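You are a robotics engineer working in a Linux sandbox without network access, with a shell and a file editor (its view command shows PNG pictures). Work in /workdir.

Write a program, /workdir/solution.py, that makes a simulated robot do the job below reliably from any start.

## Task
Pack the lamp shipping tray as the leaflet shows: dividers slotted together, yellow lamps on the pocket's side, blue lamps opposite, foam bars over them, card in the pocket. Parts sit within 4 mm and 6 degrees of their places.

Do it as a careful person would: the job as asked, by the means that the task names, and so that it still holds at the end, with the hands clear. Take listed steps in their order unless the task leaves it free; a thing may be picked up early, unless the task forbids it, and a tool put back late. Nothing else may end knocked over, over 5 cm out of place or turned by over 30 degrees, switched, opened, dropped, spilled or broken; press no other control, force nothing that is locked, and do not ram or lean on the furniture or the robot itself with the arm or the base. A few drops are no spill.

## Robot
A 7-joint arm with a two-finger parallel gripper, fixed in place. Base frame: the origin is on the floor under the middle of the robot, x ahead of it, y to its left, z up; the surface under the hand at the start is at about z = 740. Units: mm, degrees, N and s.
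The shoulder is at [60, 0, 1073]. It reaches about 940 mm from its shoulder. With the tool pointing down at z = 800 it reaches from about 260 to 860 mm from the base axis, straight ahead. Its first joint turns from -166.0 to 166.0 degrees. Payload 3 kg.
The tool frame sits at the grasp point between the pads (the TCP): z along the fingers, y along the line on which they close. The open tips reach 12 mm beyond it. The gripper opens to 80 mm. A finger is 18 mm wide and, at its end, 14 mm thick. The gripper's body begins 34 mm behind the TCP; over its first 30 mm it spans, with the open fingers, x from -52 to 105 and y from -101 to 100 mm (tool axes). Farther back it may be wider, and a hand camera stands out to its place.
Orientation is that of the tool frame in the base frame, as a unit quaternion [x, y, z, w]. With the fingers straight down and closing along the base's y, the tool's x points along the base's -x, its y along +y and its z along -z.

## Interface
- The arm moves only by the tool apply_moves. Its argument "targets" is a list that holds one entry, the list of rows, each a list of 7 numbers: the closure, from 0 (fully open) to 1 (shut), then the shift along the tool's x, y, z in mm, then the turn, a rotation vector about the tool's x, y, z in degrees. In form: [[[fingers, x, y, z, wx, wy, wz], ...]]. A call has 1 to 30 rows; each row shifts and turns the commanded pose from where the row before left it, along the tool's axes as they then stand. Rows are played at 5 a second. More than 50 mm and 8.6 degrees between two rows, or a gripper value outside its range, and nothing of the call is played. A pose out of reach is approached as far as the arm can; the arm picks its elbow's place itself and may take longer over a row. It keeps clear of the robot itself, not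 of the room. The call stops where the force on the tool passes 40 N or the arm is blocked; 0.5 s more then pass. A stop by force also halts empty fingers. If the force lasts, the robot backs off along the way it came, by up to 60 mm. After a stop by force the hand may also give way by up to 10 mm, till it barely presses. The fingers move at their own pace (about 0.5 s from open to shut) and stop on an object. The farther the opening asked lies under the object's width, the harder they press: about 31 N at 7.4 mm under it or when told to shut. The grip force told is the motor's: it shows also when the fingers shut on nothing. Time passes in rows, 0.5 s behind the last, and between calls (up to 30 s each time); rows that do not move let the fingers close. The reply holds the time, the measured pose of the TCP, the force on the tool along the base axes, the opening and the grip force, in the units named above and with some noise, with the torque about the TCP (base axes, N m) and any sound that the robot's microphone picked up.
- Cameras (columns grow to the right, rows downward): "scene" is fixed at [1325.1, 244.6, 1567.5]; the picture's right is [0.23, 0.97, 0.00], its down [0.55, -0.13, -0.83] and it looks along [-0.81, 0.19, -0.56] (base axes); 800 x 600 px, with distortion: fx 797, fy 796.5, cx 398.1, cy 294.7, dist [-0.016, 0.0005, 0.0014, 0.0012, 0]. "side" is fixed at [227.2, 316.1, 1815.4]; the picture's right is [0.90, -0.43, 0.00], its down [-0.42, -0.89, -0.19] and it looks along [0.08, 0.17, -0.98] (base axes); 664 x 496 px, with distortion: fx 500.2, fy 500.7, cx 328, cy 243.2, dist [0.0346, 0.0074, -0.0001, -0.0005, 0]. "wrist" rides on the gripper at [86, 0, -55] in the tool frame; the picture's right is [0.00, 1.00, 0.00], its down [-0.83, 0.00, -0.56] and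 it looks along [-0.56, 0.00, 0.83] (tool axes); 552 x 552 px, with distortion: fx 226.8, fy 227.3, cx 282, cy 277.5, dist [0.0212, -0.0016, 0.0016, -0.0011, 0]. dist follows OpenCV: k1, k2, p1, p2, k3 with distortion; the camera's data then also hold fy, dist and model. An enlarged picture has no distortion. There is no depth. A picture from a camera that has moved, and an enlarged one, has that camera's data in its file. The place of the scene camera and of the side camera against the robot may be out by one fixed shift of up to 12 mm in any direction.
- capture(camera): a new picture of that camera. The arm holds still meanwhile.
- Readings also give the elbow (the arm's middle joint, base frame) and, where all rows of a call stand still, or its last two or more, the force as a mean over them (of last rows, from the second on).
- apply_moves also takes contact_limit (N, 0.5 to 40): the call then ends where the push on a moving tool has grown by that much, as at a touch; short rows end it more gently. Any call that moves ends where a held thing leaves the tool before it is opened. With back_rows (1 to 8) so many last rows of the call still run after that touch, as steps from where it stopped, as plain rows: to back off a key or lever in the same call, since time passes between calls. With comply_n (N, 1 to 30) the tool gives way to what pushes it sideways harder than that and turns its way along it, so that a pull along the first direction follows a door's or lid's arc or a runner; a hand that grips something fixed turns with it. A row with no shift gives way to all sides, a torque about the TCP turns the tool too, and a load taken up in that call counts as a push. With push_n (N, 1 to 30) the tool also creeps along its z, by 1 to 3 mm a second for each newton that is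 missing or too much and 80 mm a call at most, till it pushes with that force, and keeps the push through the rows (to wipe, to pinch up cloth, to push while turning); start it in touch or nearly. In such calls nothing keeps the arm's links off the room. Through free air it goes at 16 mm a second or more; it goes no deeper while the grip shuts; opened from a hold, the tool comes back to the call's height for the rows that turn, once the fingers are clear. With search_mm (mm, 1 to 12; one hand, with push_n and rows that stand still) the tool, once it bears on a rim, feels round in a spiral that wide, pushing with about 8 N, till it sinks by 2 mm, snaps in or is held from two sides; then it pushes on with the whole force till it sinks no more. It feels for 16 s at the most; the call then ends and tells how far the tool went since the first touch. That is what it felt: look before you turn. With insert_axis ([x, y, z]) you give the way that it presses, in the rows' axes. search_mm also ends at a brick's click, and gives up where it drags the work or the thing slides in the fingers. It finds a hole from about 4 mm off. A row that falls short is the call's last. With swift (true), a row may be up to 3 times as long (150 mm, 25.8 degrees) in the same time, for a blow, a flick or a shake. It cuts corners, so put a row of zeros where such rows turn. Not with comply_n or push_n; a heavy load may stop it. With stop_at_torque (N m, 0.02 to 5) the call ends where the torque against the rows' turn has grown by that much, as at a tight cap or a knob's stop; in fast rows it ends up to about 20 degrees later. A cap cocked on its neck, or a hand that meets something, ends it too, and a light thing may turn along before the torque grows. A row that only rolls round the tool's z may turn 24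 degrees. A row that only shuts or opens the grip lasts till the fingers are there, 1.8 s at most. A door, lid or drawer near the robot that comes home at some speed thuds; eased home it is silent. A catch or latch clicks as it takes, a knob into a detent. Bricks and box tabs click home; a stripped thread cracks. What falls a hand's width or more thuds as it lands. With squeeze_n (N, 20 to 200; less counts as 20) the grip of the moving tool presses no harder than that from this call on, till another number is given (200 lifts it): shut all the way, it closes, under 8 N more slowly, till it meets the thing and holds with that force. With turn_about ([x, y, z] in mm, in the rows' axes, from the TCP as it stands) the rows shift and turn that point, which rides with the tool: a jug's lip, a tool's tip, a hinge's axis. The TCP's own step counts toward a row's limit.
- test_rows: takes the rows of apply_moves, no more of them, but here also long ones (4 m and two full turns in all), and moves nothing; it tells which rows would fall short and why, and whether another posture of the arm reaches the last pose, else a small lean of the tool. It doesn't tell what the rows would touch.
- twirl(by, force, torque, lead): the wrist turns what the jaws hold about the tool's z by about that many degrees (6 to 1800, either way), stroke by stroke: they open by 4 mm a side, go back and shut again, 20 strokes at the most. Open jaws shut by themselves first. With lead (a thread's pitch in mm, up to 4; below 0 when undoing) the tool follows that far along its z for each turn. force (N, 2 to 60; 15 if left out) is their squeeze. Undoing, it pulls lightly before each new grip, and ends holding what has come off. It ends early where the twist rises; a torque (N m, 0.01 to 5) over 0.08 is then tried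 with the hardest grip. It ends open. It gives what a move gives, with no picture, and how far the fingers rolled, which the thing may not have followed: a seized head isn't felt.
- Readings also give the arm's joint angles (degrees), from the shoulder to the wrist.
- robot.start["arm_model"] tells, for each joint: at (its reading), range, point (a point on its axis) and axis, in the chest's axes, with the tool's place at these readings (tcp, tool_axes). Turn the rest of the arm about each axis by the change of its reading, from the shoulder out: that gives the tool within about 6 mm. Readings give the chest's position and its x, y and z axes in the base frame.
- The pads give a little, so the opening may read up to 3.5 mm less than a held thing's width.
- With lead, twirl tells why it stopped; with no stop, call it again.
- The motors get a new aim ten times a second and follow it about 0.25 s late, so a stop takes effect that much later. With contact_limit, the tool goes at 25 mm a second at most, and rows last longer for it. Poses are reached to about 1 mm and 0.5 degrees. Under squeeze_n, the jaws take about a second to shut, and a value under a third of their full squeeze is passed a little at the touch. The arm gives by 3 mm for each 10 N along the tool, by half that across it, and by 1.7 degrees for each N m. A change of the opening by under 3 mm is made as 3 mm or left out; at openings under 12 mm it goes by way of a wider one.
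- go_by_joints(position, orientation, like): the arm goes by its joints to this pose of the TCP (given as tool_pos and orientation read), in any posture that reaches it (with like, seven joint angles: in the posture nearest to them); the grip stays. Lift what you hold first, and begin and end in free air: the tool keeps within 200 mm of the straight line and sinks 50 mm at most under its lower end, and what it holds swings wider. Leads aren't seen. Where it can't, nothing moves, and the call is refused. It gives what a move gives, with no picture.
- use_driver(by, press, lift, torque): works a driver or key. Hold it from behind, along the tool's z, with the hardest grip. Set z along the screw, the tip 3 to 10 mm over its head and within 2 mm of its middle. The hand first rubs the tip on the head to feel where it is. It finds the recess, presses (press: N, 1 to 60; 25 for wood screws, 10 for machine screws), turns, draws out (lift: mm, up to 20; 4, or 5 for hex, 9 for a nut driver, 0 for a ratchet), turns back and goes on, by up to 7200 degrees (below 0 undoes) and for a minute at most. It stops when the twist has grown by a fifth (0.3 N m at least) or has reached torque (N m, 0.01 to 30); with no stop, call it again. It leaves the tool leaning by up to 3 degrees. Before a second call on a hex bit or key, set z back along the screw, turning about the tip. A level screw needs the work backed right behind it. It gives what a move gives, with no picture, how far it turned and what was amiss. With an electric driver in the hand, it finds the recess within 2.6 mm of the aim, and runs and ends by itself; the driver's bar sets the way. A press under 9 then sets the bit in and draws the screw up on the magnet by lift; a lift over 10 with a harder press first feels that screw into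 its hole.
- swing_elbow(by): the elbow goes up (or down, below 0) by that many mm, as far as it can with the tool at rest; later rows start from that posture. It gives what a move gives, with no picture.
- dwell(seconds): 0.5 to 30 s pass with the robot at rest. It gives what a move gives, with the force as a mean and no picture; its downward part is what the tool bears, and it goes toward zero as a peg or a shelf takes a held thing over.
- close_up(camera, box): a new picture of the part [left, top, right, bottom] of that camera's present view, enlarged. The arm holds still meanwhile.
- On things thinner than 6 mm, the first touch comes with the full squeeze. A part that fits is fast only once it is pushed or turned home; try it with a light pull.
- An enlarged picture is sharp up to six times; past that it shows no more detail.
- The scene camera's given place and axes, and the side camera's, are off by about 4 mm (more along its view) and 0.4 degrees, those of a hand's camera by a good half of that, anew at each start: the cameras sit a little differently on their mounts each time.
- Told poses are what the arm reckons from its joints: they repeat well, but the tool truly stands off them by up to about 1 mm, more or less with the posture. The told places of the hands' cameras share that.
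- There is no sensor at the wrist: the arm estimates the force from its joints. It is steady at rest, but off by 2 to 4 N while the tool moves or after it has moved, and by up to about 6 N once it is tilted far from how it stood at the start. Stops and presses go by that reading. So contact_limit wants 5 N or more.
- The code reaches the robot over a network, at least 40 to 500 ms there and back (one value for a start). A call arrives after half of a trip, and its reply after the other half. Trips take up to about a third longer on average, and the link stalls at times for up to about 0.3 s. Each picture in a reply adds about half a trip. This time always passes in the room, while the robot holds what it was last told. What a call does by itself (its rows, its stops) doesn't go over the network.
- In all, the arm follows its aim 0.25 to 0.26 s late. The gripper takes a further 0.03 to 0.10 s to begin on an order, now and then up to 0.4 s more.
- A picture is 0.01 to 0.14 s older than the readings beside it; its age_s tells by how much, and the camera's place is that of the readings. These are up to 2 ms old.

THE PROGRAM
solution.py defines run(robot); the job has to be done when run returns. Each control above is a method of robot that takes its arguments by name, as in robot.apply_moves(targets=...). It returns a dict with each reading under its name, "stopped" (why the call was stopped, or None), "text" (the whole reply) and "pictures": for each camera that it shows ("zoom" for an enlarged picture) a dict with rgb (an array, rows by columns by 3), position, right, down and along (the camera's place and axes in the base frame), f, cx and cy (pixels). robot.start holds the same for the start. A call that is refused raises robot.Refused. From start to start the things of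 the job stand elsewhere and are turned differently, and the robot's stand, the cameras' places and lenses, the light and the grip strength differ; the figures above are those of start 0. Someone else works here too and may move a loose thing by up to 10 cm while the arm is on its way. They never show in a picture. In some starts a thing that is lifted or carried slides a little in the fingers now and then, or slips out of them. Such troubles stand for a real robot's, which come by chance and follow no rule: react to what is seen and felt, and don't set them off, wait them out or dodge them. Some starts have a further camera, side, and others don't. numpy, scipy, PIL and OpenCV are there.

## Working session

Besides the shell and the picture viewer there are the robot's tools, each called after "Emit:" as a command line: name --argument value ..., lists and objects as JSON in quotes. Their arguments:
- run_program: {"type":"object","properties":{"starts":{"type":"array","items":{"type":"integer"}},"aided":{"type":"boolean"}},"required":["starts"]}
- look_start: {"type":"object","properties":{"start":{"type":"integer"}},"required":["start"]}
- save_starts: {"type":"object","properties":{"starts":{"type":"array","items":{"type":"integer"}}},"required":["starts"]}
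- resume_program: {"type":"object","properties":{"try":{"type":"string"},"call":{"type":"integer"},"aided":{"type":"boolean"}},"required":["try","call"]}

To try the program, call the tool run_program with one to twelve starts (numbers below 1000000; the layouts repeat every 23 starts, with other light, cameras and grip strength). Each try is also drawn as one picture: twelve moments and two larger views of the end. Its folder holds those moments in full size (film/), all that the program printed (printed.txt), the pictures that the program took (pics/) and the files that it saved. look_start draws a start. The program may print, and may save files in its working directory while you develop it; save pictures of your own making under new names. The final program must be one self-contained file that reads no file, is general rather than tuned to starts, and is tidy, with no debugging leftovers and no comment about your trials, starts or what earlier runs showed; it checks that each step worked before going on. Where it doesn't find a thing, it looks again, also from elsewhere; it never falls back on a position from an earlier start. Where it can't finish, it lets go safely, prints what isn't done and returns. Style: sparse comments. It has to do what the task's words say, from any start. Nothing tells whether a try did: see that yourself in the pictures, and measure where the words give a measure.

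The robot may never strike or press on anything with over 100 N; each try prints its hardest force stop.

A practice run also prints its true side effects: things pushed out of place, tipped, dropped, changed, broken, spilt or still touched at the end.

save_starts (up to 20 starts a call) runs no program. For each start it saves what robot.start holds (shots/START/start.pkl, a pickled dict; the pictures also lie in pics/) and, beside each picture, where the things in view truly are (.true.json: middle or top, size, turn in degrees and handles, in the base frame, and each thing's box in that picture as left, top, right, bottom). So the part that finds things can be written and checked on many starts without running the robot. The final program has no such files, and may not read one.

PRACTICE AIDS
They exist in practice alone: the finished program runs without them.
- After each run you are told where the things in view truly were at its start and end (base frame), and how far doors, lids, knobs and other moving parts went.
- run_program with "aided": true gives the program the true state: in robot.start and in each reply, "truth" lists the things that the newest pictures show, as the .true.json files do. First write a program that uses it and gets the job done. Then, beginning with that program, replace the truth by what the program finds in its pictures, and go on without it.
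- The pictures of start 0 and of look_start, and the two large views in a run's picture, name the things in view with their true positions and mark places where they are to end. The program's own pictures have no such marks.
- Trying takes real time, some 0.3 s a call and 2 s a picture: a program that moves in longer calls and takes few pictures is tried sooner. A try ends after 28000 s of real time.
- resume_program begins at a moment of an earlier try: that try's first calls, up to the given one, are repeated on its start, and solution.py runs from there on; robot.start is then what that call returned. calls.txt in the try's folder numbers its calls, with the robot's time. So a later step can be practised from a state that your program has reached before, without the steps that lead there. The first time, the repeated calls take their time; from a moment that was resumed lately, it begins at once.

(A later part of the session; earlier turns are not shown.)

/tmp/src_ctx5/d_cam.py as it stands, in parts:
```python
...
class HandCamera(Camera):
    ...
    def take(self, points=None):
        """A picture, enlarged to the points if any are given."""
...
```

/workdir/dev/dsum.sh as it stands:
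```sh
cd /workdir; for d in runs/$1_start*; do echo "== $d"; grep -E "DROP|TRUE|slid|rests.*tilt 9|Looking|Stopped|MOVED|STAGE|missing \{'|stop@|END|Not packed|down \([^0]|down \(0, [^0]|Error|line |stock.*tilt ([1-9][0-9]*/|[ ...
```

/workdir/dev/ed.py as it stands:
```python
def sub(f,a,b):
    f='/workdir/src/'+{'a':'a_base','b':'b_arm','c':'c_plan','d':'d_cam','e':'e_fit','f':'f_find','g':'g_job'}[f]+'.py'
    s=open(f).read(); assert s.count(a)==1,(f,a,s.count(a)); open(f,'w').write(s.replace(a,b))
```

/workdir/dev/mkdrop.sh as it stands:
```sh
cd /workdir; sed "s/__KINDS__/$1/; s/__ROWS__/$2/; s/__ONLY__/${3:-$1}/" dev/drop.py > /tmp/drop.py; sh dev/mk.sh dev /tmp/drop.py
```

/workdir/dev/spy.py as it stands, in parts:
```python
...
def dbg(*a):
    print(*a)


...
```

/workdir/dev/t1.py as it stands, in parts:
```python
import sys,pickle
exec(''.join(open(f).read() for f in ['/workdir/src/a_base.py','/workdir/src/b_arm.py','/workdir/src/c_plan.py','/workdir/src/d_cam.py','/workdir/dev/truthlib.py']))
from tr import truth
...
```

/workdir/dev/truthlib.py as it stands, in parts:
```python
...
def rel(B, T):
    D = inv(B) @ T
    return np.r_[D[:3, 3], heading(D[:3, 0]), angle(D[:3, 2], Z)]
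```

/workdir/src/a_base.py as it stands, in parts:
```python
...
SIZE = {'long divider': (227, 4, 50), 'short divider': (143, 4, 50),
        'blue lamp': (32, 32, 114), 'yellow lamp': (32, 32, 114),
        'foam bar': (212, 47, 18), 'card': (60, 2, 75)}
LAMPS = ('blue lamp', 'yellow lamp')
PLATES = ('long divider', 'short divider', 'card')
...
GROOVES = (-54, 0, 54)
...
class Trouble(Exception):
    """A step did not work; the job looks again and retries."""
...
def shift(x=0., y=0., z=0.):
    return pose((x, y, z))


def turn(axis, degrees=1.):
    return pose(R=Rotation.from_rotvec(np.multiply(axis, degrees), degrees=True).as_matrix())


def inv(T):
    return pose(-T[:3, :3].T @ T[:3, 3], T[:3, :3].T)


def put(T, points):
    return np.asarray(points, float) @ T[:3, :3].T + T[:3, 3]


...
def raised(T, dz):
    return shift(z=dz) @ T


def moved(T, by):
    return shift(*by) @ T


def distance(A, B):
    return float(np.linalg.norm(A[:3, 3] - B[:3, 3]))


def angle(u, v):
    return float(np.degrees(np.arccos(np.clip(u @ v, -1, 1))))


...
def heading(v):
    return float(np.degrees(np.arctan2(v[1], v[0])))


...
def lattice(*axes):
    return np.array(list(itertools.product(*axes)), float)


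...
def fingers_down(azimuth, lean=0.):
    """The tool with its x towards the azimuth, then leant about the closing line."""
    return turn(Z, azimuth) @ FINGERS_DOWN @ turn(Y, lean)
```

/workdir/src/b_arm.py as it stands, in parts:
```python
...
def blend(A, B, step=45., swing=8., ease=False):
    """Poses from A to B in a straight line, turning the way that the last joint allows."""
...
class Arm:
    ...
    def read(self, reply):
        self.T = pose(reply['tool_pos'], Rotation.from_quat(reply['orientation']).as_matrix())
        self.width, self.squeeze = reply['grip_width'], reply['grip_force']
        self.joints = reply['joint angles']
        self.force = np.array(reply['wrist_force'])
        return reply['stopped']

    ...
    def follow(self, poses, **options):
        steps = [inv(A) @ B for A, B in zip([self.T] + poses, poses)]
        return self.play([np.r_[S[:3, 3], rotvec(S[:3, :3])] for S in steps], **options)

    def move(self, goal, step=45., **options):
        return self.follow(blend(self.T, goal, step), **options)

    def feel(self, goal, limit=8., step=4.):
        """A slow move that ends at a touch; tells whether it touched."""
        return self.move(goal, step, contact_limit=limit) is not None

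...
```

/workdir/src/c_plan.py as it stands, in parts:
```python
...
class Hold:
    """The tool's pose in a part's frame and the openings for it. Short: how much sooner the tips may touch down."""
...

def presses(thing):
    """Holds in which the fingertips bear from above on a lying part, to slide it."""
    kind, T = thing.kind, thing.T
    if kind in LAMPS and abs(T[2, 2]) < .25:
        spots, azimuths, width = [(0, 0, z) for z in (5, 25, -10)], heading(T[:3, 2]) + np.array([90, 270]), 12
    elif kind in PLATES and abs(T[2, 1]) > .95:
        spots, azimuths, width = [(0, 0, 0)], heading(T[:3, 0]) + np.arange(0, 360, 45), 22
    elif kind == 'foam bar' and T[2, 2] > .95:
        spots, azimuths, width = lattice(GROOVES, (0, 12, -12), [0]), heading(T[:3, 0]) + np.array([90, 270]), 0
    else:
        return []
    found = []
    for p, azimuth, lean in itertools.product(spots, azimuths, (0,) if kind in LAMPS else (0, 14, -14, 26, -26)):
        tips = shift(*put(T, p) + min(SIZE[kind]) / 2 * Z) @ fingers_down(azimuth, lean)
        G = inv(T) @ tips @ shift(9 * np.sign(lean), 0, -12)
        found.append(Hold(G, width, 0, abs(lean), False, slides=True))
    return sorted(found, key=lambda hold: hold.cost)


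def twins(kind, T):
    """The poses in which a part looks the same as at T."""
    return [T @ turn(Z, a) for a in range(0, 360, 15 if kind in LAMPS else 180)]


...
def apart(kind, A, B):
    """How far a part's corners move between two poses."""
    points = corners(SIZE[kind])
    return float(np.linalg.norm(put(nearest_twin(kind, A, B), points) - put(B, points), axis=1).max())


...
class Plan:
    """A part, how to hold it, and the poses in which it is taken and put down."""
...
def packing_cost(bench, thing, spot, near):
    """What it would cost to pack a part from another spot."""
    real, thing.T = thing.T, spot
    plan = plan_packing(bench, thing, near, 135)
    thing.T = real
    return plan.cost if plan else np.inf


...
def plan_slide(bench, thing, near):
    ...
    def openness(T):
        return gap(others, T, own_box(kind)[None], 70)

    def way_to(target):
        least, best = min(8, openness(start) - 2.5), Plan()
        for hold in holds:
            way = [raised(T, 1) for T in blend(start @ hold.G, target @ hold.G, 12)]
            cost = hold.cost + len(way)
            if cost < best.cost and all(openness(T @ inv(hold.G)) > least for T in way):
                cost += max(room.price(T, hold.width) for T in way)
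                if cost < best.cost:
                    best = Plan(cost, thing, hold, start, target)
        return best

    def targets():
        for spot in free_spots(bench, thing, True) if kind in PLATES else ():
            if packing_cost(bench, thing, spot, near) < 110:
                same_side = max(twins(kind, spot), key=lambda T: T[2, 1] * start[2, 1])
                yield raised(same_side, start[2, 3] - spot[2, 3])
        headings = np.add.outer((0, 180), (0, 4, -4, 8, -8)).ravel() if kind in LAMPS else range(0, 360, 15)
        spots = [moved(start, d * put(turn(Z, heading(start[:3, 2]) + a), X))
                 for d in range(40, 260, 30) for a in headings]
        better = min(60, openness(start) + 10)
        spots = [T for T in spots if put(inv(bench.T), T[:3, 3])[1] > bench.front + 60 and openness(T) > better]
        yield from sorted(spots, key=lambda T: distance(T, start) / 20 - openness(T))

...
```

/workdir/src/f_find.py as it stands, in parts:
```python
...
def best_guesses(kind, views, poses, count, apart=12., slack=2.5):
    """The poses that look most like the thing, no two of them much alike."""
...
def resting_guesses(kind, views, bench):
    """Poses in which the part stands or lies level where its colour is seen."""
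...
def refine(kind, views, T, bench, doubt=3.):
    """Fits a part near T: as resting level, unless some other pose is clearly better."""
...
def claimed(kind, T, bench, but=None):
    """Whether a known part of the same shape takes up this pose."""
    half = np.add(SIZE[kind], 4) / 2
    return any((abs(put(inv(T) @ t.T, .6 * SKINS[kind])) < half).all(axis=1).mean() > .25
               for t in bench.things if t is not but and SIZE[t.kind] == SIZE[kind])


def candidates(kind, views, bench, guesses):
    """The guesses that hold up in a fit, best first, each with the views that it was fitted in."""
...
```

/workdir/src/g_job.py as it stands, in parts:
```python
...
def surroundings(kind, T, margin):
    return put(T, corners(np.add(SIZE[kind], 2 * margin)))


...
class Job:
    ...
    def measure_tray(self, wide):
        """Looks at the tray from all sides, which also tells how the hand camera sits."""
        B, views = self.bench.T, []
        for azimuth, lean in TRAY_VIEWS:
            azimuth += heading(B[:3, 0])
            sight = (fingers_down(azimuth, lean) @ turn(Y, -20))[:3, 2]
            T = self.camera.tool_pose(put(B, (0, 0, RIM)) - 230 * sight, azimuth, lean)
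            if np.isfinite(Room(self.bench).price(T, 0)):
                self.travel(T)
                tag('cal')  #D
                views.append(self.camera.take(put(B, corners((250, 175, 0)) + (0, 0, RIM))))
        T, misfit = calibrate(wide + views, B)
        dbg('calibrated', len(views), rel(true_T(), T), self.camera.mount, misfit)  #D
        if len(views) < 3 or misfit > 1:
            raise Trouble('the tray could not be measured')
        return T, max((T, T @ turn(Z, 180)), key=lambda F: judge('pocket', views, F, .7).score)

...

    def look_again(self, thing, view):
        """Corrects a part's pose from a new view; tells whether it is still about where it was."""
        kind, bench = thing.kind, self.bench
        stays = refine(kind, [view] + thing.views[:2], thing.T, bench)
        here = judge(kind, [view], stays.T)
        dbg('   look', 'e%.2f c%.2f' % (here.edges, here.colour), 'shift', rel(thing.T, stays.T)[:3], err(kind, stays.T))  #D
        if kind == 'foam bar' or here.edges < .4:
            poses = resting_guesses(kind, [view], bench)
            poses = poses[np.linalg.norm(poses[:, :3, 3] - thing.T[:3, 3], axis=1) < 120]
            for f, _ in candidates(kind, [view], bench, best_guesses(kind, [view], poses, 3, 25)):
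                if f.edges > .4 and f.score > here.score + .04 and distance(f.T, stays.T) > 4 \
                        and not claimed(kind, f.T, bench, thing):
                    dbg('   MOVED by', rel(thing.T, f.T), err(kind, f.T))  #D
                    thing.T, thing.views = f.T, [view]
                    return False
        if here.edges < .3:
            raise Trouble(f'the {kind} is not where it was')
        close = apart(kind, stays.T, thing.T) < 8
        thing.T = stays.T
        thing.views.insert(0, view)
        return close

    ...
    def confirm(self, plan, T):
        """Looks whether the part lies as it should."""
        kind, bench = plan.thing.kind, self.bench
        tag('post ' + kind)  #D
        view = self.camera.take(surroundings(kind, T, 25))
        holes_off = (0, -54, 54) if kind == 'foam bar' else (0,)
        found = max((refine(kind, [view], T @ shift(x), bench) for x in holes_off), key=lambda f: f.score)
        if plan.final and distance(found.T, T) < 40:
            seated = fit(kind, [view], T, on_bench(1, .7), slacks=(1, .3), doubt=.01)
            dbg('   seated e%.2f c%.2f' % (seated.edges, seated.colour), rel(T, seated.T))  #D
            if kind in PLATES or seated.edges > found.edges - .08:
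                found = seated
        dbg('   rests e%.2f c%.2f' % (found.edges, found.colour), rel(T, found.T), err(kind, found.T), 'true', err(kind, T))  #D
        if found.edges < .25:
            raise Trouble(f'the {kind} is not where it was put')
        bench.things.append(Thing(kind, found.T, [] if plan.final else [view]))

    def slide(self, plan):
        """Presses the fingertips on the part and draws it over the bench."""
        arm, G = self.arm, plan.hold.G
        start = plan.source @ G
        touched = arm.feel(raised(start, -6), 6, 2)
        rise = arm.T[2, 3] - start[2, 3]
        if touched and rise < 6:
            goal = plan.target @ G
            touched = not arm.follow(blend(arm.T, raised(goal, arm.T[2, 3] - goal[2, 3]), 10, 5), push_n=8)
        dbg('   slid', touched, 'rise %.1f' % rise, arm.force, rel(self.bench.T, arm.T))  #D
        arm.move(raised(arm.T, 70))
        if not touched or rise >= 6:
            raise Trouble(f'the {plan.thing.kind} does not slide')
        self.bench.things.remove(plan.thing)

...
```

```bash
cd /workdir/dev; python3 - <<'E'
from ed import sub
s=open('/workdir/src/c_plan.py').read()
i=s.index('def presses('); j=s.index('def twins(')
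s=s[:i]+'''def presses(thing):
    """Holds in which the fingertips bear from above on a lying part, to slide it. Wide apart, they also turn it."""
    kind, T = thing.kind, thing.T
    if kind in LAMPS and abs(T[2, 2]) < .25:
        ways = [((0, 0, z), heading(T[:3, 2]) + a, 12) for z in (5, 25, -10) for a in (90, 270)]
    elif kind == 'foam bar' and T[2, 2] > .95:
        ways = [(p, heading(T[:3, 0]) + a, 0) for p in lattice(GROOVES, (0, 12, -12), [0]) for a in (90, 270)]
    elif kind in PLATES and abs(T[2, 1]) > .95:
        ways = []
        for a in range(0, 360, 45):
            across = min(np.divide(SIZE[kind][::2], abs(put(turn(Z, a), Y)[:2]) + 1e-6))
            ways += [((0, 0, 0), heading(T[:3, 0]) + a, width) for width in (min(60, across - 22), 12)]
    else:
        return []
    found = []
    for (p, azimuth, width), lean in itertools.product(ways, (0,) if kind in LAMPS else (0, 14, -14)):
        tips = shift(*put(T, p) + min(SIZE[kind]) / 2 * Z) @ fingers_down(azimuth, lean)
        G = inv(T) @ tips @ shift(9 * np.sign(lean), 0, -12)
        found.append(Hold(G, width, 0, 5 * abs(lean) + (60 - width) / 2, False, slides=True))
    return sorted(found, key=lambda hold: hold.cost)


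'''+s[j:]
i=s.index('    def targets():')
s=s[:i]+'''    def at_edge():
        for spot in free_spots(bench, thing, True) if kind in PLATES else ():
            if packing_cost(bench, thing, spot, near) < 110:
                same_side = max(twins(kind, spot), key=lambda T: T[2, 1] * start[2, 1])
                yield raised(same_side, start[2, 3] - spot[2, 3])

    def in_the_open():
        headings = np.add.outer((0, 180), (0, 4, -4, 8, -8)).ravel() if kind in LAMPS else range(0, 360, 15)
        spots = [moved(start, d * put(turn(Z, heading(start[:3, 2]) + a), X))
                 for d in range(40, 260, 30) for a in headings]
        better = min(60, openness(start) + 10)
        spots = [T for T in spots if put(inv(bench.T), T[:3, 3])[1] > bench.front + 60 and openness(T) > better]
        return sorted(spots, key=lambda T: distance(T, start) / 20 - openness(T))

    for targets, count in ((at_edge, 8), (in_the_open, 1)) if holds else ():
        if found := list(itertools.islice(filter(None, map(way_to, targets())), count)):
            return min(found, key=lambda plan: plan.cost)
    return Plan()
'''
open('/workdir/src/c_plan.py','w').write(s)
sub('c',"""            cost = hold.cost + len(way)
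""","""            cost = hold.cost + len(way) / 2 + angle(start[:3, 0], target[:3, 0]) / 4
""")
sub('g','''    def look_again(self, thing, view):''','''    def nearby(self, kind, view, T, but=None):
        """Fits of such a part where the view shows one resting near T."""
        poses = resting_guesses(kind, [view], self.bench)
        poses = poses[np.linalg.norm(poses[:, :3, 3] - T[:3, 3], axis=1) < 120]
        return [f for f, _ in candidates(kind, [view], self.bench, best_guesses(kind, [view], poses, 3, 25))
                if f.edges > .4 and not claimed(kind, f.T, self.bench, but)]

    def look_again(self, thing, view):''')
sub('g',"""            poses = resting_guesses(kind, [view], bench)
            poses = poses[np.linalg.norm(poses[:, :3, 3] - thing.T[:3, 3], axis=1) < 120]
            for f, _ in candidates(kind, [view], bench, best_guesses(kind, [view], poses, 3, 25)):
                if f.edges > .4 and f.score > here.score + .04 and distance(f.T, stays.T) > 4 \\
                        and not claimed(kind, f.T, bench, thing):
""","""            for f in self.nearby(kind, view, thing.T, thing):
                if f.score > here.score + .04 and apart(kind, f.T, stays.T) > 5:
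""")
sub('g',"""        view = self.camera.take(surroundings(kind, T, 25))
        holes_off = (0, -54, 54) if kind == 'foam bar' else (0,)
        found = max((refine(kind, [view], T @ shift(x), bench) for x in holes_off), key=lambda f: f.score)
""","""        view = self.camera.take(surroundings(kind, T, 60 if plan.hold.slides else 25))
        fits = [refine(kind, [view], T @ shift(x), bench) for x in ((0, -54, 54) if kind == 'foam bar' else (0,))]
        found = max(fits + (self.nearby(kind, view, T) if plan.hold.slides else []), key=lambda f: f.score)
""")
sub('g',"""        touched = arm.feel(raised(start, -6), 6, 2)
        rise = arm.T[2, 3] - start[2, 3]
        if touched and rise < 6:
            goal = plan.target @ G
            touched = not arm.follow(blend(arm.T, raised(goal, arm.T[2, 3] - goal[2, 3]), 10, 5), push_n=8)
        dbg('   slid', touched, 'rise %.1f' % rise, arm.force, rel(self.bench.T, arm.T))  #D
        arm.move(raised(arm.T, 70))
        if not touched or rise >= 6:
            raise Trouble(f'the {plan.thing.kind} does not slide')
""","""        arm.feel(raised(start, -3), 6, 2)
        rise = arm.T[2, 3] - start[2, 3]
        stuck = rise > 6 or arm.follow(blend(arm.T, raised(plan.target @ G, rise), 10, 5), push_n=8)
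        dbg('   slid', stuck, 'rise %.1f' % rise, arm.force, rel(self.bench.T, arm.T))  #D
        arm.move(raised(arm.T, 70))
        if stuck:
            raise Trouble(f'the {plan.thing.kind} does not slide')
""")
sub('g',"misfit > 1:","misfit > 1.2:")
E
sh mkdrop.sh "('card',)" "(190,290,-200,-180)"
```

```text
2018 solution.py
```

Emit:
run_program --starts '[23,25,27]' --aided true

```text
start 23: the program ran to its end; ended at 227 s after 127 calls; force stops 0; side effects: none; picture: runs/021_start23/film.png
truly, at the start (base frame, mm): long divider middle [669.0, 552.0, 765.0], turned 88.0 degrees; short divider middle [532.0, 570.0, 771.0], turned 90.0 degrees; short divider middle [565.0, 570.0, 771.0], turned 90.0 degrees; short divider middle [598.0, 570.0, 771.0], turned 90.0 degrees; green batch card middle [499.0, 570.0, 783.0], turned 90.0 degrees; yellow stick lamp middle [148.0, 733.0, 797.0], turned -103.0 degrees; yellow stick lamp middle [-9.0, 763.0, 797.0], turned -6.0 degrees; yellow stick lamp middle [129.0, 386.0, 797.0], turned 116.0 degrees; yellow stick lamp middle [81.0, 758.0, 797.0], turned 162.0 degrees; pink foam bar middle [291.0, 392.0, 749.0], turned 175.0 degrees; blue stick lamp middle [-35.0, 566.0, 797.0], turned 39.0 degrees; blue stick lamp middle [-19.0, 675.0, 797.0], turned 0.0 degrees; blue stick lamp middle [52.0, 601.0, 805.0], turned 0.0 degrees; blue stick lamp middle [-34.0, 439.0, 797.0], turned -53.0 degrees; pink foam bar middle [341.0, 483.0, 749.0], turned -1.0 degrees; remote middle [727.0, 435.0, 748.0], turned -3.0 degrees
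truly, at the end (base frame, mm): long divider middle [669.0, 552.0, 765.0], turned 88.0 degrees; short divider middle [532.0, 570.0, 771.0], turned 90.0 degrees; short divider middle [565.0, 570.0, 771.0], turned 90.0 degrees; short divider middle [598.0, 570.0, 771.0], turned 90.0 degrees; green batch card middle [266.0, 542.0, 802.0], turned 0.0 degrees; yellow stick lamp middle [148.0, 733.0, 797.0], turned -103.0 degrees; yellow stick lamp middle [-9.0, 763.0, 797.0], turned -6.0 degrees; yellow stick lamp middle [129.0, 386.0, 797.0], turned 116.0 degrees; yellow stick lamp middle [81.0, 758.0, 797.0], turned 162.0 degrees; pink foam bar middle [291.0, 392.0, 749.0], turned 175.0 degrees; blue stick lamp middle [-35.0, 566.0, 797.0], turned 39.0 degrees; blue stick lamp middle [-19.0, 675.0, 797.0], turned 0.0 degrees; blue stick lamp middle [52.0, 601.0, 805.0], turned 0.0 degrees; blue stick lamp middle [-34.0, 439.0, 797.0], turned -53.0 degrees; pink foam bar middle [341.0, 483.0, 749.0], turned -1.0 degrees; lamp shipping tray middle [320.0, 616.0, 775.0], turned 0.0 degrees

start 25: the program ran to its end; ended at 263 s after 132 calls; force stops 0; side effects: none; picture: runs/021_start25/film.png
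truly, at the start (base frame, mm): long divider middle [632.0, 236.0, 765.0], turned 42.0 degrees; short divider middle [496.0, 310.0, 771.0], turned 45.0 degrees; short divider middle [520.0, 286.0, 771.0], turned 45.0 degrees; short divider middle [543.0, 263.0, 771.0], turned 45.0 degrees; green batch card middle [473.0, 333.0, 783.0], turned 45.0 degrees; yellow stick lamp middle [138.0, 537.0, 805.0], turned -45.0 degrees; yellow stick lamp middle [-10.0, 585.0, 797.0], turned 142.0 degrees; yellow stick lamp middle [226.0, 624.0, 805.0], turned -45.0 degrees; yellow stick lamp middle [24.0, 523.0, 797.0], turned -13.0 degrees; pink foam bar middle [163.0, 409.0, 749.0], turned -46.0 degrees; blue stick lamp middle [175.0, 488.0, 797.0], turned 83.0 degrees; blue stick lamp middle [283.0, 817.0, 797.0], turned -99.0 degrees; blue stick lamp middle [365.0, 702.0, 797.0], turned -51.0 degrees; blue stick lamp middle [96.0, 716.0, 797.0], turned 176.0 degrees; pink foam bar middle [312.0, 370.0, 749.0], turned -42.0 degrees; lamp shipping tray middle [379.0, 492.0, 775.0], turned -45.0 degrees
truly, at the end (base frame, mm): long divider middle [632.0, 236.0, 765.0], turned 42.0 degrees; short divider middle [496.0, 310.0, 771.0], turned 45.0 degrees; short divider middle [520.0, 286.0, 771.0], turned 45.0 degrees; short divider middle [543.0, 263.0, 771.0], turned 45.0 degrees; green batch card middle [287.0, 479.0, 803.0], turned -45.0 degrees; yellow stick lamp middle [138.0, 537.0, 805.0], turned -45.0 degrees; yellow stick lamp middle [-10.0, 585.0, 797.0], turned 142.0 degrees; yellow stick lamp middle [226.0, 624.0, 805.0], turned -45.0 degrees; yellow stick lamp middle [24.0, 523.0, 797.0], turned -13.0 degrees; pink foam bar middle [163.0, 409.0, 749.0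], turned -46.0 degrees; blue stick lamp middle [175.0, 488.0, 797.0], turned 83.0 degrees; blue stick lamp middle [283.0, 817.0, 797.0], turned -99.0 degrees; blue stick lamp middle [365.0, 702.0, 797.0], turned -51.0 degrees; blue stick lamp middle [96.0, 716.0, 797.0], turned 176.0 degrees; pink foam bar middle [312.0, 370.0, 749.0], turned -42.0 degrees; lamp shipping tray middle [379.0, 492.0, 775.0], turned -45.0 degrees

start 27: the program ran to its end; ended at 330 s after 182 calls; force stops 0; side effects: none; picture: runs/021_start27/film.png
truly, at the start (base frame, mm): long divider middle [811.0, 218.0, 765.0], turned 46.0 degrees; short divider middle [673.0, 274.0, 771.0], turned 45.0 degrees; short divider middle [697.0, 251.0, 771.0], turned 45.0 degrees; short divider middle [720.0, 228.0, 771.0], turned 45.0 degrees; green batch card middle [650.0, 298.0, 783.0], turned 45.0 degrees; yellow stick lamp middle [540.0, 740.0, 797.0], turned -166.0 degrees; yellow stick lamp middle [230.0, 635.0, 797.0], turned 69.0 degrees; yellow stick lamp middle [333.0, 441.0, 797.0], turned -175.0 degrees; yellow stick lamp middle [439.0, 748.0, 797.0], turned -106.0 degrees; pink foam bar middle [417.0, 291.0, 749.0], turned -41.0 degrees; blue stick lamp middle [220.0, 466.0, 797.0], turned -19.0 degrees; blue stick lamp middle [267.0, 422.0, 797.0], turned -153.0 degrees; blue stick lamp middle [419.0, 815.0, 797.0], turned 112.0 degrees; blue stick lamp middle [170.0, 539.0, 797.0], turned 116.0 degrees; pink foam bar middle [484.0, 339.0, 749.0], turned -49.0 degrees
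truly, at the end (base frame, mm): long divider middle [811.0, 218.0, 765.0], turned 46.0 degrees; short divider middle [676.0, 277.0, 771.0], turned 45.0 degrees; short divider middle [697.0, 251.0, 771.0], turned 45.0 degrees; short divider middle [720.0, 228.0, 771.0], turned 45.0 degrees; green batch card middle [462.0, 444.0, 802.0], turned 135.0 degrees; yellow stick lamp middle [540.0, 740.0, 797.0], turned -166.0 degrees; yellow stick lamp middle [230.0, 635.0, 797.0], turned 69.0 degrees; yellow stick lamp middle [333.0, 441.0, 797.0], turned -175.0 degrees; yellow stick lamp middle [439.0, 748.0, 797.0], turned -106.0 degrees; pink foam bar middle [417.0, 291.0, 749.0], turned -41.0 degrees; blue stick lamp middle [220.0, 466.0, 797.0], turned -19.0 degrees; blue stick lamp middle [267.0, 422.0, 797.0], turned -153.0 degrees; blue stick lamp middle [419.0, 815.0, 797.0], turned 112.0 degrees; blue stick lamp middle [170.0, 539.0, 797.0], turned 116.0 degrees; pink foam bar middle [484.0, 339.0, 749.0], turned -49.0 degrees; lamp shipping tray middle [556.0, 457.0, 775.0], turned -45.0 degrees
```

```bash
cd /workdir; sed -i 's/rests.\*tilt 9|/rests.*tilt [0-9]*.9|/' dev/dsum.sh; sh dev/dsum.sh 021 150 12
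```

```text
== runs/021_start23
DROP card row 0 at [ 282. -186. 190.]
 TRUE card [ 283. -229. 1. -179.] 90
 stock card [ 283. -228. 1. 0. 90.] err[-0.1 0.4 0. ] tilt 90/90
card STAGE SLIDE cost 23 G [ 0. 13. -0.] [ -42. -101. -101.] from [ 283. -228. 1. 0. 90.] to [ 280. -259. 1. 45. 90.] [call 88 p21 t140
 slid None rise -0.3 [0.9 4.3 8.8] [ 279.9 -257.8 14.3 -89.6 179.4]
 rests e0.76 c0.82 [ 2.8 -0.1 -2.5 1.9 8.4] err[ 0.8 1.4 -0.1] tilt 91/90 true err[ 0.6 -2.4 0. ] tilt 90/90
END [call 127 p27 t227
== runs/021_start25
DROP card row 0 at [ 277. -192. 189.]
 TRUE card [ 277. -233. 1. 180.] 90
 stock card [ 278. -232. 1. -0. 90.] err[0.4 0.4 0. ] tilt 90/90
card STAGE SLIDE cost 72 G [ 0. 13. -0.] [ -42. -101. -101.] from [ 278. -232. 1. -0. 90.] to [ 340. -258. 1. 45. 90.] [call 93 p21 t165
 slid None rise 0.5 [0.1 3.7 6.1] [ 339.8 -258.5 14.1 -90.1 179.5]
 rests e0.78 c0.80 [-10.3 0. -14.1 -0. 13.7] err[0.7 0.2 0. ] tilt 90/90 true err[18. -2.4 0. ] tilt 90/90
END [call 132 p27 t263
== runs/021_start27
DROP card row 0 at [ 203. -193. 189.]
 TRUE card [ 202. -155. 4. 178.] 85
 stock card [ 202. -156. 5. 179. 86.] err[-0.4 -1.3 1. ] tilt 86/85
card STAGE SLIDE cost 78 G [-0. 13. 1.] [-66. -66. -71.] from [ 202. -156. 5. 179. 86.] to [ 200. -259. 5. 45. 90.] [call 95 p21 t146
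Looking again: no free way
 TRUE card [ 202. -155. 4. 178.] 85
 stock card [ 202. -156. 5. 179. 85.] err[-0.5 -1.3 1. ] tilt 85/85
card STAGE SLIDE cost 83 G [-0.1 13. 1. ] [-66. 66. 72.] from [ 202. -156. 5. 179. 85.] to [ 200. -259. 5. 45. 90.] [call 130 p28 t212
 slid None rise 0.1 [ 0.5 -0.7 8.4] [ 200.7 -259.5 14.6 134.9 175.5]
 rests e0.81 c0.80 [ 2.7 -4. -1.1 0. 42.4] err[-0.9 -1.3 0. ] tilt 90/90 true err[-2. -3.9 4. ] tilt 90/90
card STAGE SLIDE cost 43 G [-0. 13. 0.] [-42. 101. 101.] from [ 201. -256. 1. 87. 90.] to [ 200. -259. 1. 45. 90.] [call 143 p31 t261
 slid None rise 0.5 [ 0. -1.9 7.3] [ 200.7 -259. 14.2 -179.6 179.6]
```

```bash
cd /workdir && ls dev src && wc -l src/*.py && cat src/a_base.py src/b_arm.py
```

```text
dev:
aided_job.py
base.py
cal1.py
cal2.py
col.py
drop.py
dsum.sh
ed.py
ex1.py
ex2.py
fit0.py
fix0.npy
g1.py
g10.py
g11.py
g12.py
g2.py
g3.py
g4.py
g5.py
g6.py
g7.py
g8.py
g9.py
lay.py
leaf.py
lib.py
m1.py
mk.sh
mk_aided.sh
mkdrop.sh
mont.py
off.py
only1.py
p1.py
p2.py
p3.py
p4.py
p5.py
p6.py
plantest.py
q1.py
q10.py
q11.py
q2.py
q3.py
q4.py
q5.py
q6.py
q7.py
q8.py
q9.py
spy.py
sum.sh
t1.py
tr.py
truthlib.py
util.py

src:
a_base.py
b_arm.py
c_plan.py
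d_cam.py
e_fit.py
f_find.py
g_job.py
  126 src/a_base.py
  107 src/b_arm.py
  444 src/c_plan.py
  186 src/d_cam.py
  309 src/e_fit.py
  242 src/f_find.py
  433 src/g_job.py
 1847 total
"""Packs the lamp shipping tray in the leaflet's order. Units: mm, degrees, N."""
import collections
import copy
import functools
import itertools

import cv2
import numpy as np
from scipy.ndimage import binary_opening
from scipy.optimize import least_squares
from scipy.spatial import cKDTree
from scipy.spatial.transform import Rotation

X, Y, Z = np.eye(3)

# Length, thickness and height of each part as it sits in the tray.
SIZE = {'long divider': (227, 4, 50), 'short divider': (143, 4, 50),
        'blue lamp': (32, 32, 114), 'yellow lamp': (32, 32, 114),
        'foam bar': (212, 47, 18), 'card': (60, 2, 75)}
LAMPS = ('blue lamp', 'yellow lamp')
PLATES = ('long divider', 'short divider', 'card')

# The tray's frame: origin on the bench under its middle, x along it, the pocket towards -y.
RIM = 70
TRAY_OUTER, TRAY_INNER = (118.5, 76.5), (107.8, 65.8)
RACK_HALF, STAND_HALF = (58, 118), (84.5, 70)
GROOVES = (-54, 0, 54)
CELLS = (-81, -27, 27, 81)
PLACES = {'long divider': [(0, 0, 59)],
          'short divider': [(x, 0, 59) for x in GROOVES],
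          'blue lamp': [(x, 33, 63) for x in CELLS],
          'yellow lamp': [(x, -33, 63) for x in CELLS],
          'foam bar': [(0, 33, 93), (0, -33, 93)],
          'card': [(-55, -78.4, 62.5)]}
# How far above its place a part may be let go, and from how high it is felt down.
DROP = {'foam bar': 3, 'card': 14}
ENTRY = {'long divider': 46, 'short divider': 60, 'blue lamp': 38, 'yellow lamp': 38, 'foam bar': 46, 'card': 52}


class Trouble(Exception):
    """A step did not work; the job looks again and retries."""


# ---------------------------------------------------------------- geometry

def pose(p=(0, 0, 0), R=np.eye(3)):
    T = np.eye(4)
    T[:3, :3], T[:3, 3] = R, p
    return T


def shift(x=0., y=0., z=0.):
    return pose((x, y, z))


def turn(axis, degrees=1.):
    return pose(R=Rotation.from_rotvec(np.multiply(axis, degrees), degrees=True).as_matrix())


def inv(T):
    return pose(-T[:3, :3].T @ T[:3, 3], T[:3, :3].T)


def put(T, points):
    return np.asarray(points, float) @ T[:3, :3].T + T[:3, 3]


def unit(v):
    return v / np.maximum(np.linalg.norm(v, axis=-1, keepdims=True), 1e-9)


def dot(u, v):
    return np.sum(u * v, axis=-1)


def wrap(degrees):
    return (degrees + 180) % 360 - 180


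def raised(T, dz):
    return shift(z=dz) @ T


def moved(T, by):
    return shift(*by) @ T


def distance(A, B):
    return float(np.linalg.norm(A[:3, 3] - B[:3, 3]))


def angle(u, v):
    return float(np.degrees(np.arccos(np.clip(u @ v, -1, 1))))


def swung(T, u, v):
    """T turned about its own origin by the least turn that takes u to v."""
    return pose(T[:3, 3], turn(unit(np.cross(u, v)), angle(u, v))[:3, :3] @ T[:3, :3])


def heading(v):
    return float(np.degrees(np.arctan2(v[1], v[0])))


def rotvec(R):
    return Rotation.from_matrix(R).as_rotvec(degrees=True)


def lattice(*axes):
    return np.array(list(itertools.product(*axes)), float)


def span(a, b, step):
    return np.linspace(a, b, max(2, int(np.ceil(abs(b - a) / step)) + 1))


def corners(size):
    return lattice(*[(-s / 2, s / 2) for s in size])


FINGERS_DOWN = turn(X, 180)


def fingers_down(azimuth, lean=0.):
    """The tool with its x towards the azimuth, then leant about the closing line."""
    return turn(Z, azimuth) @ FINGERS_DOWN @ turn(Y, lean)


# ---------------------------------------------------------------- the arm

SHOULDER = np.array([60., 0., 1073.])
UPPER_ARM, FOREARM, WRIST_OFFSET, WRIST_TO_TCP = 326.6, 392.8, 88., 207.
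FOREARM_BEND = np.radians(12.13)
REACH = 715.
ROLLS = np.radians(np.arange(-200., 111., 2.))


def posture(T):
    """The elbow-up posture for a tool pose, or None if it is out of reach."""
    x, y, z, p = T[:3].T
    out = np.sin(ROLLS)[:, None] * y - np.cos(ROLLS)[:, None] * x
    wrist = p - WRIST_TO_TCP * z - WRIST_OFFSET * out
    d = wrist - SHOULDER
    stretch = np.linalg.norm(d, axis=1)
    s = np.minimum(stretch, UPPER_ARM + FOREARM)
    pitch = np.arccos(d[:, 2] / stretch) + FOREARM_BEND + np.arccos(
        np.clip((s * s + FOREARM ** 2 - UPPER_ARM ** 2) / (2 * s * FOREARM), -1, 1))
    ahead = unit(d * [1, 1, 0])
    forearm = np.sin(pitch)[:, None] * ahead + np.cos(pitch)[:, None] * Z
    hinge = np.cross(out, z)
    skew = abs(dot(hinge, forearm))
    side = np.cross(Z, ahead)
    twist = np.degrees(np.arctan2(dot(np.cross(side, hinge), forearm), dot(hinge, side)))
    bend = np.degrees(np.arctan2(np.cross(hinge, forearm) @ z, forearm @ z))
    bent = (skew < .03) & (abs(twist) < 140) & (bend > 5) & (bend < 170)
    straight = (skew < .14) & (abs(twist) < 40) & (abs(bend) < 24)  # a small swing of the elbow does the rest
    able = (bent | straight) & (stretch > 250) & (stretch < REACH) & (d[:, 0] > -400)
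    if not able.any():
        return None
    k = np.argmin(np.where(able, abs(twist) + 200 * skew, np.inf))
    return dict(twist=twist[k], bend=bend[k], roll=np.degrees(ROLLS[k]), stretch=stretch[k],
                wrist=wrist[k], forearm=forearm[k])


def lean_and_azimuth(T):
    z = T[:3, 2]
    lean = unit(np.cross(-Z, z)) * angle(-Z, z)
    return lean, heading((turn(-lean) @ T)[:3, 0])


def blend(A, B, step=45., swing=8., ease=False):
    """Poses from A to B in a straight line, turning the way that the last joint allows."""
    (lean_a, az_a), (lean_b, az_b) = lean_and_azimuth(A), lean_and_azimuth(B)
    sweep = wrap(az_b - az_a)
    if abs(sweep) > 15:
        rest_a, rest_b = (heading(T[:3, 3] - SHOULDER) + 225 for T in (A, B))
        sweep = wrap(az_b - rest_b) - wrap(az_a - rest_a) + wrap(rest_b - rest_a)
    n = int(max(1, np.ceil(distance(A, B) / step),
                np.ceil(np.hypot(sweep, np.linalg.norm(lean_b - lean_a)) / swing)))
    weights = np.r_[.25, .6, np.ones(n - 1), .6, .25] if ease and n > 1 else np.ones(n)
    return [shift(*(A[:3, 3] + t * (B[:3, 3] - A[:3, 3])))
            @ turn(lean_a + t * (lean_b - lean_a)) @ fingers_down(az_a + t * sweep)
            for t in np.cumsum(weights) / weights.sum()]


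class Arm:
    def __init__(self, robot):
        self.robot = robot
        self.closure = 0.
        self.read(robot.start)

    def read(self, reply):
        self.T = pose(reply['tool_pos'], Rotation.from_quat(reply['orientation']).as_matrix())
        self.width, self.squeeze = reply['grip_width'], reply['grip_force']
        self.joints = reply['joint angles']
        self.force = np.array(reply['wrist_force'])
        return reply['stopped']

    def play(self, rows, **options):
        """Plays rows of shift and turn; returns why they stopped early, or None."""
        for k in range(0, len(rows), 30):
            part = [[self.closure, *map(float, row)] for row in rows[k:k + 30]]
            stopped = self.read(self.robot.apply_moves(targets=[part], **options))
            if stopped:
                return stopped
        return None

    def follow(self, poses, **options):
        steps = [inv(A) @ B for A, B in zip([self.T] + poses, poses)]
        return self.play([np.r_[S[:3, 3], rotvec(S[:3, :3])] for S in steps], **options)

    def move(self, goal, step=45., **options):
        return self.follow(blend(self.T, goal, step), **options)

    def feel(self, goal, limit=8., step=4.):
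        """A slow move that ends at a touch; tells whether it touched."""
        return self.move(goal, step, contact_limit=limit) is not None

    def settle(self, goal, within=.4):
        for _ in range(3):
            error = rotvec((inv(self.T) @ goal)[:3, :3])
            if distance(self.T, goal) < within and np.linalg.norm(error) < .7 * within:
                break
            if self.move(goal):
                break

    def grip(self, width):
        self.closure = float(np.clip(1 - width / 80, 0, 1))
        return self.play([np.zeros(6)] * 2)

    def lift_elbow(self):
        if abs(self.joints[2]) > 30 and abs(self.joints[1]) > 12:
            self.read(self.robot.swing_elbow(by=200))
```

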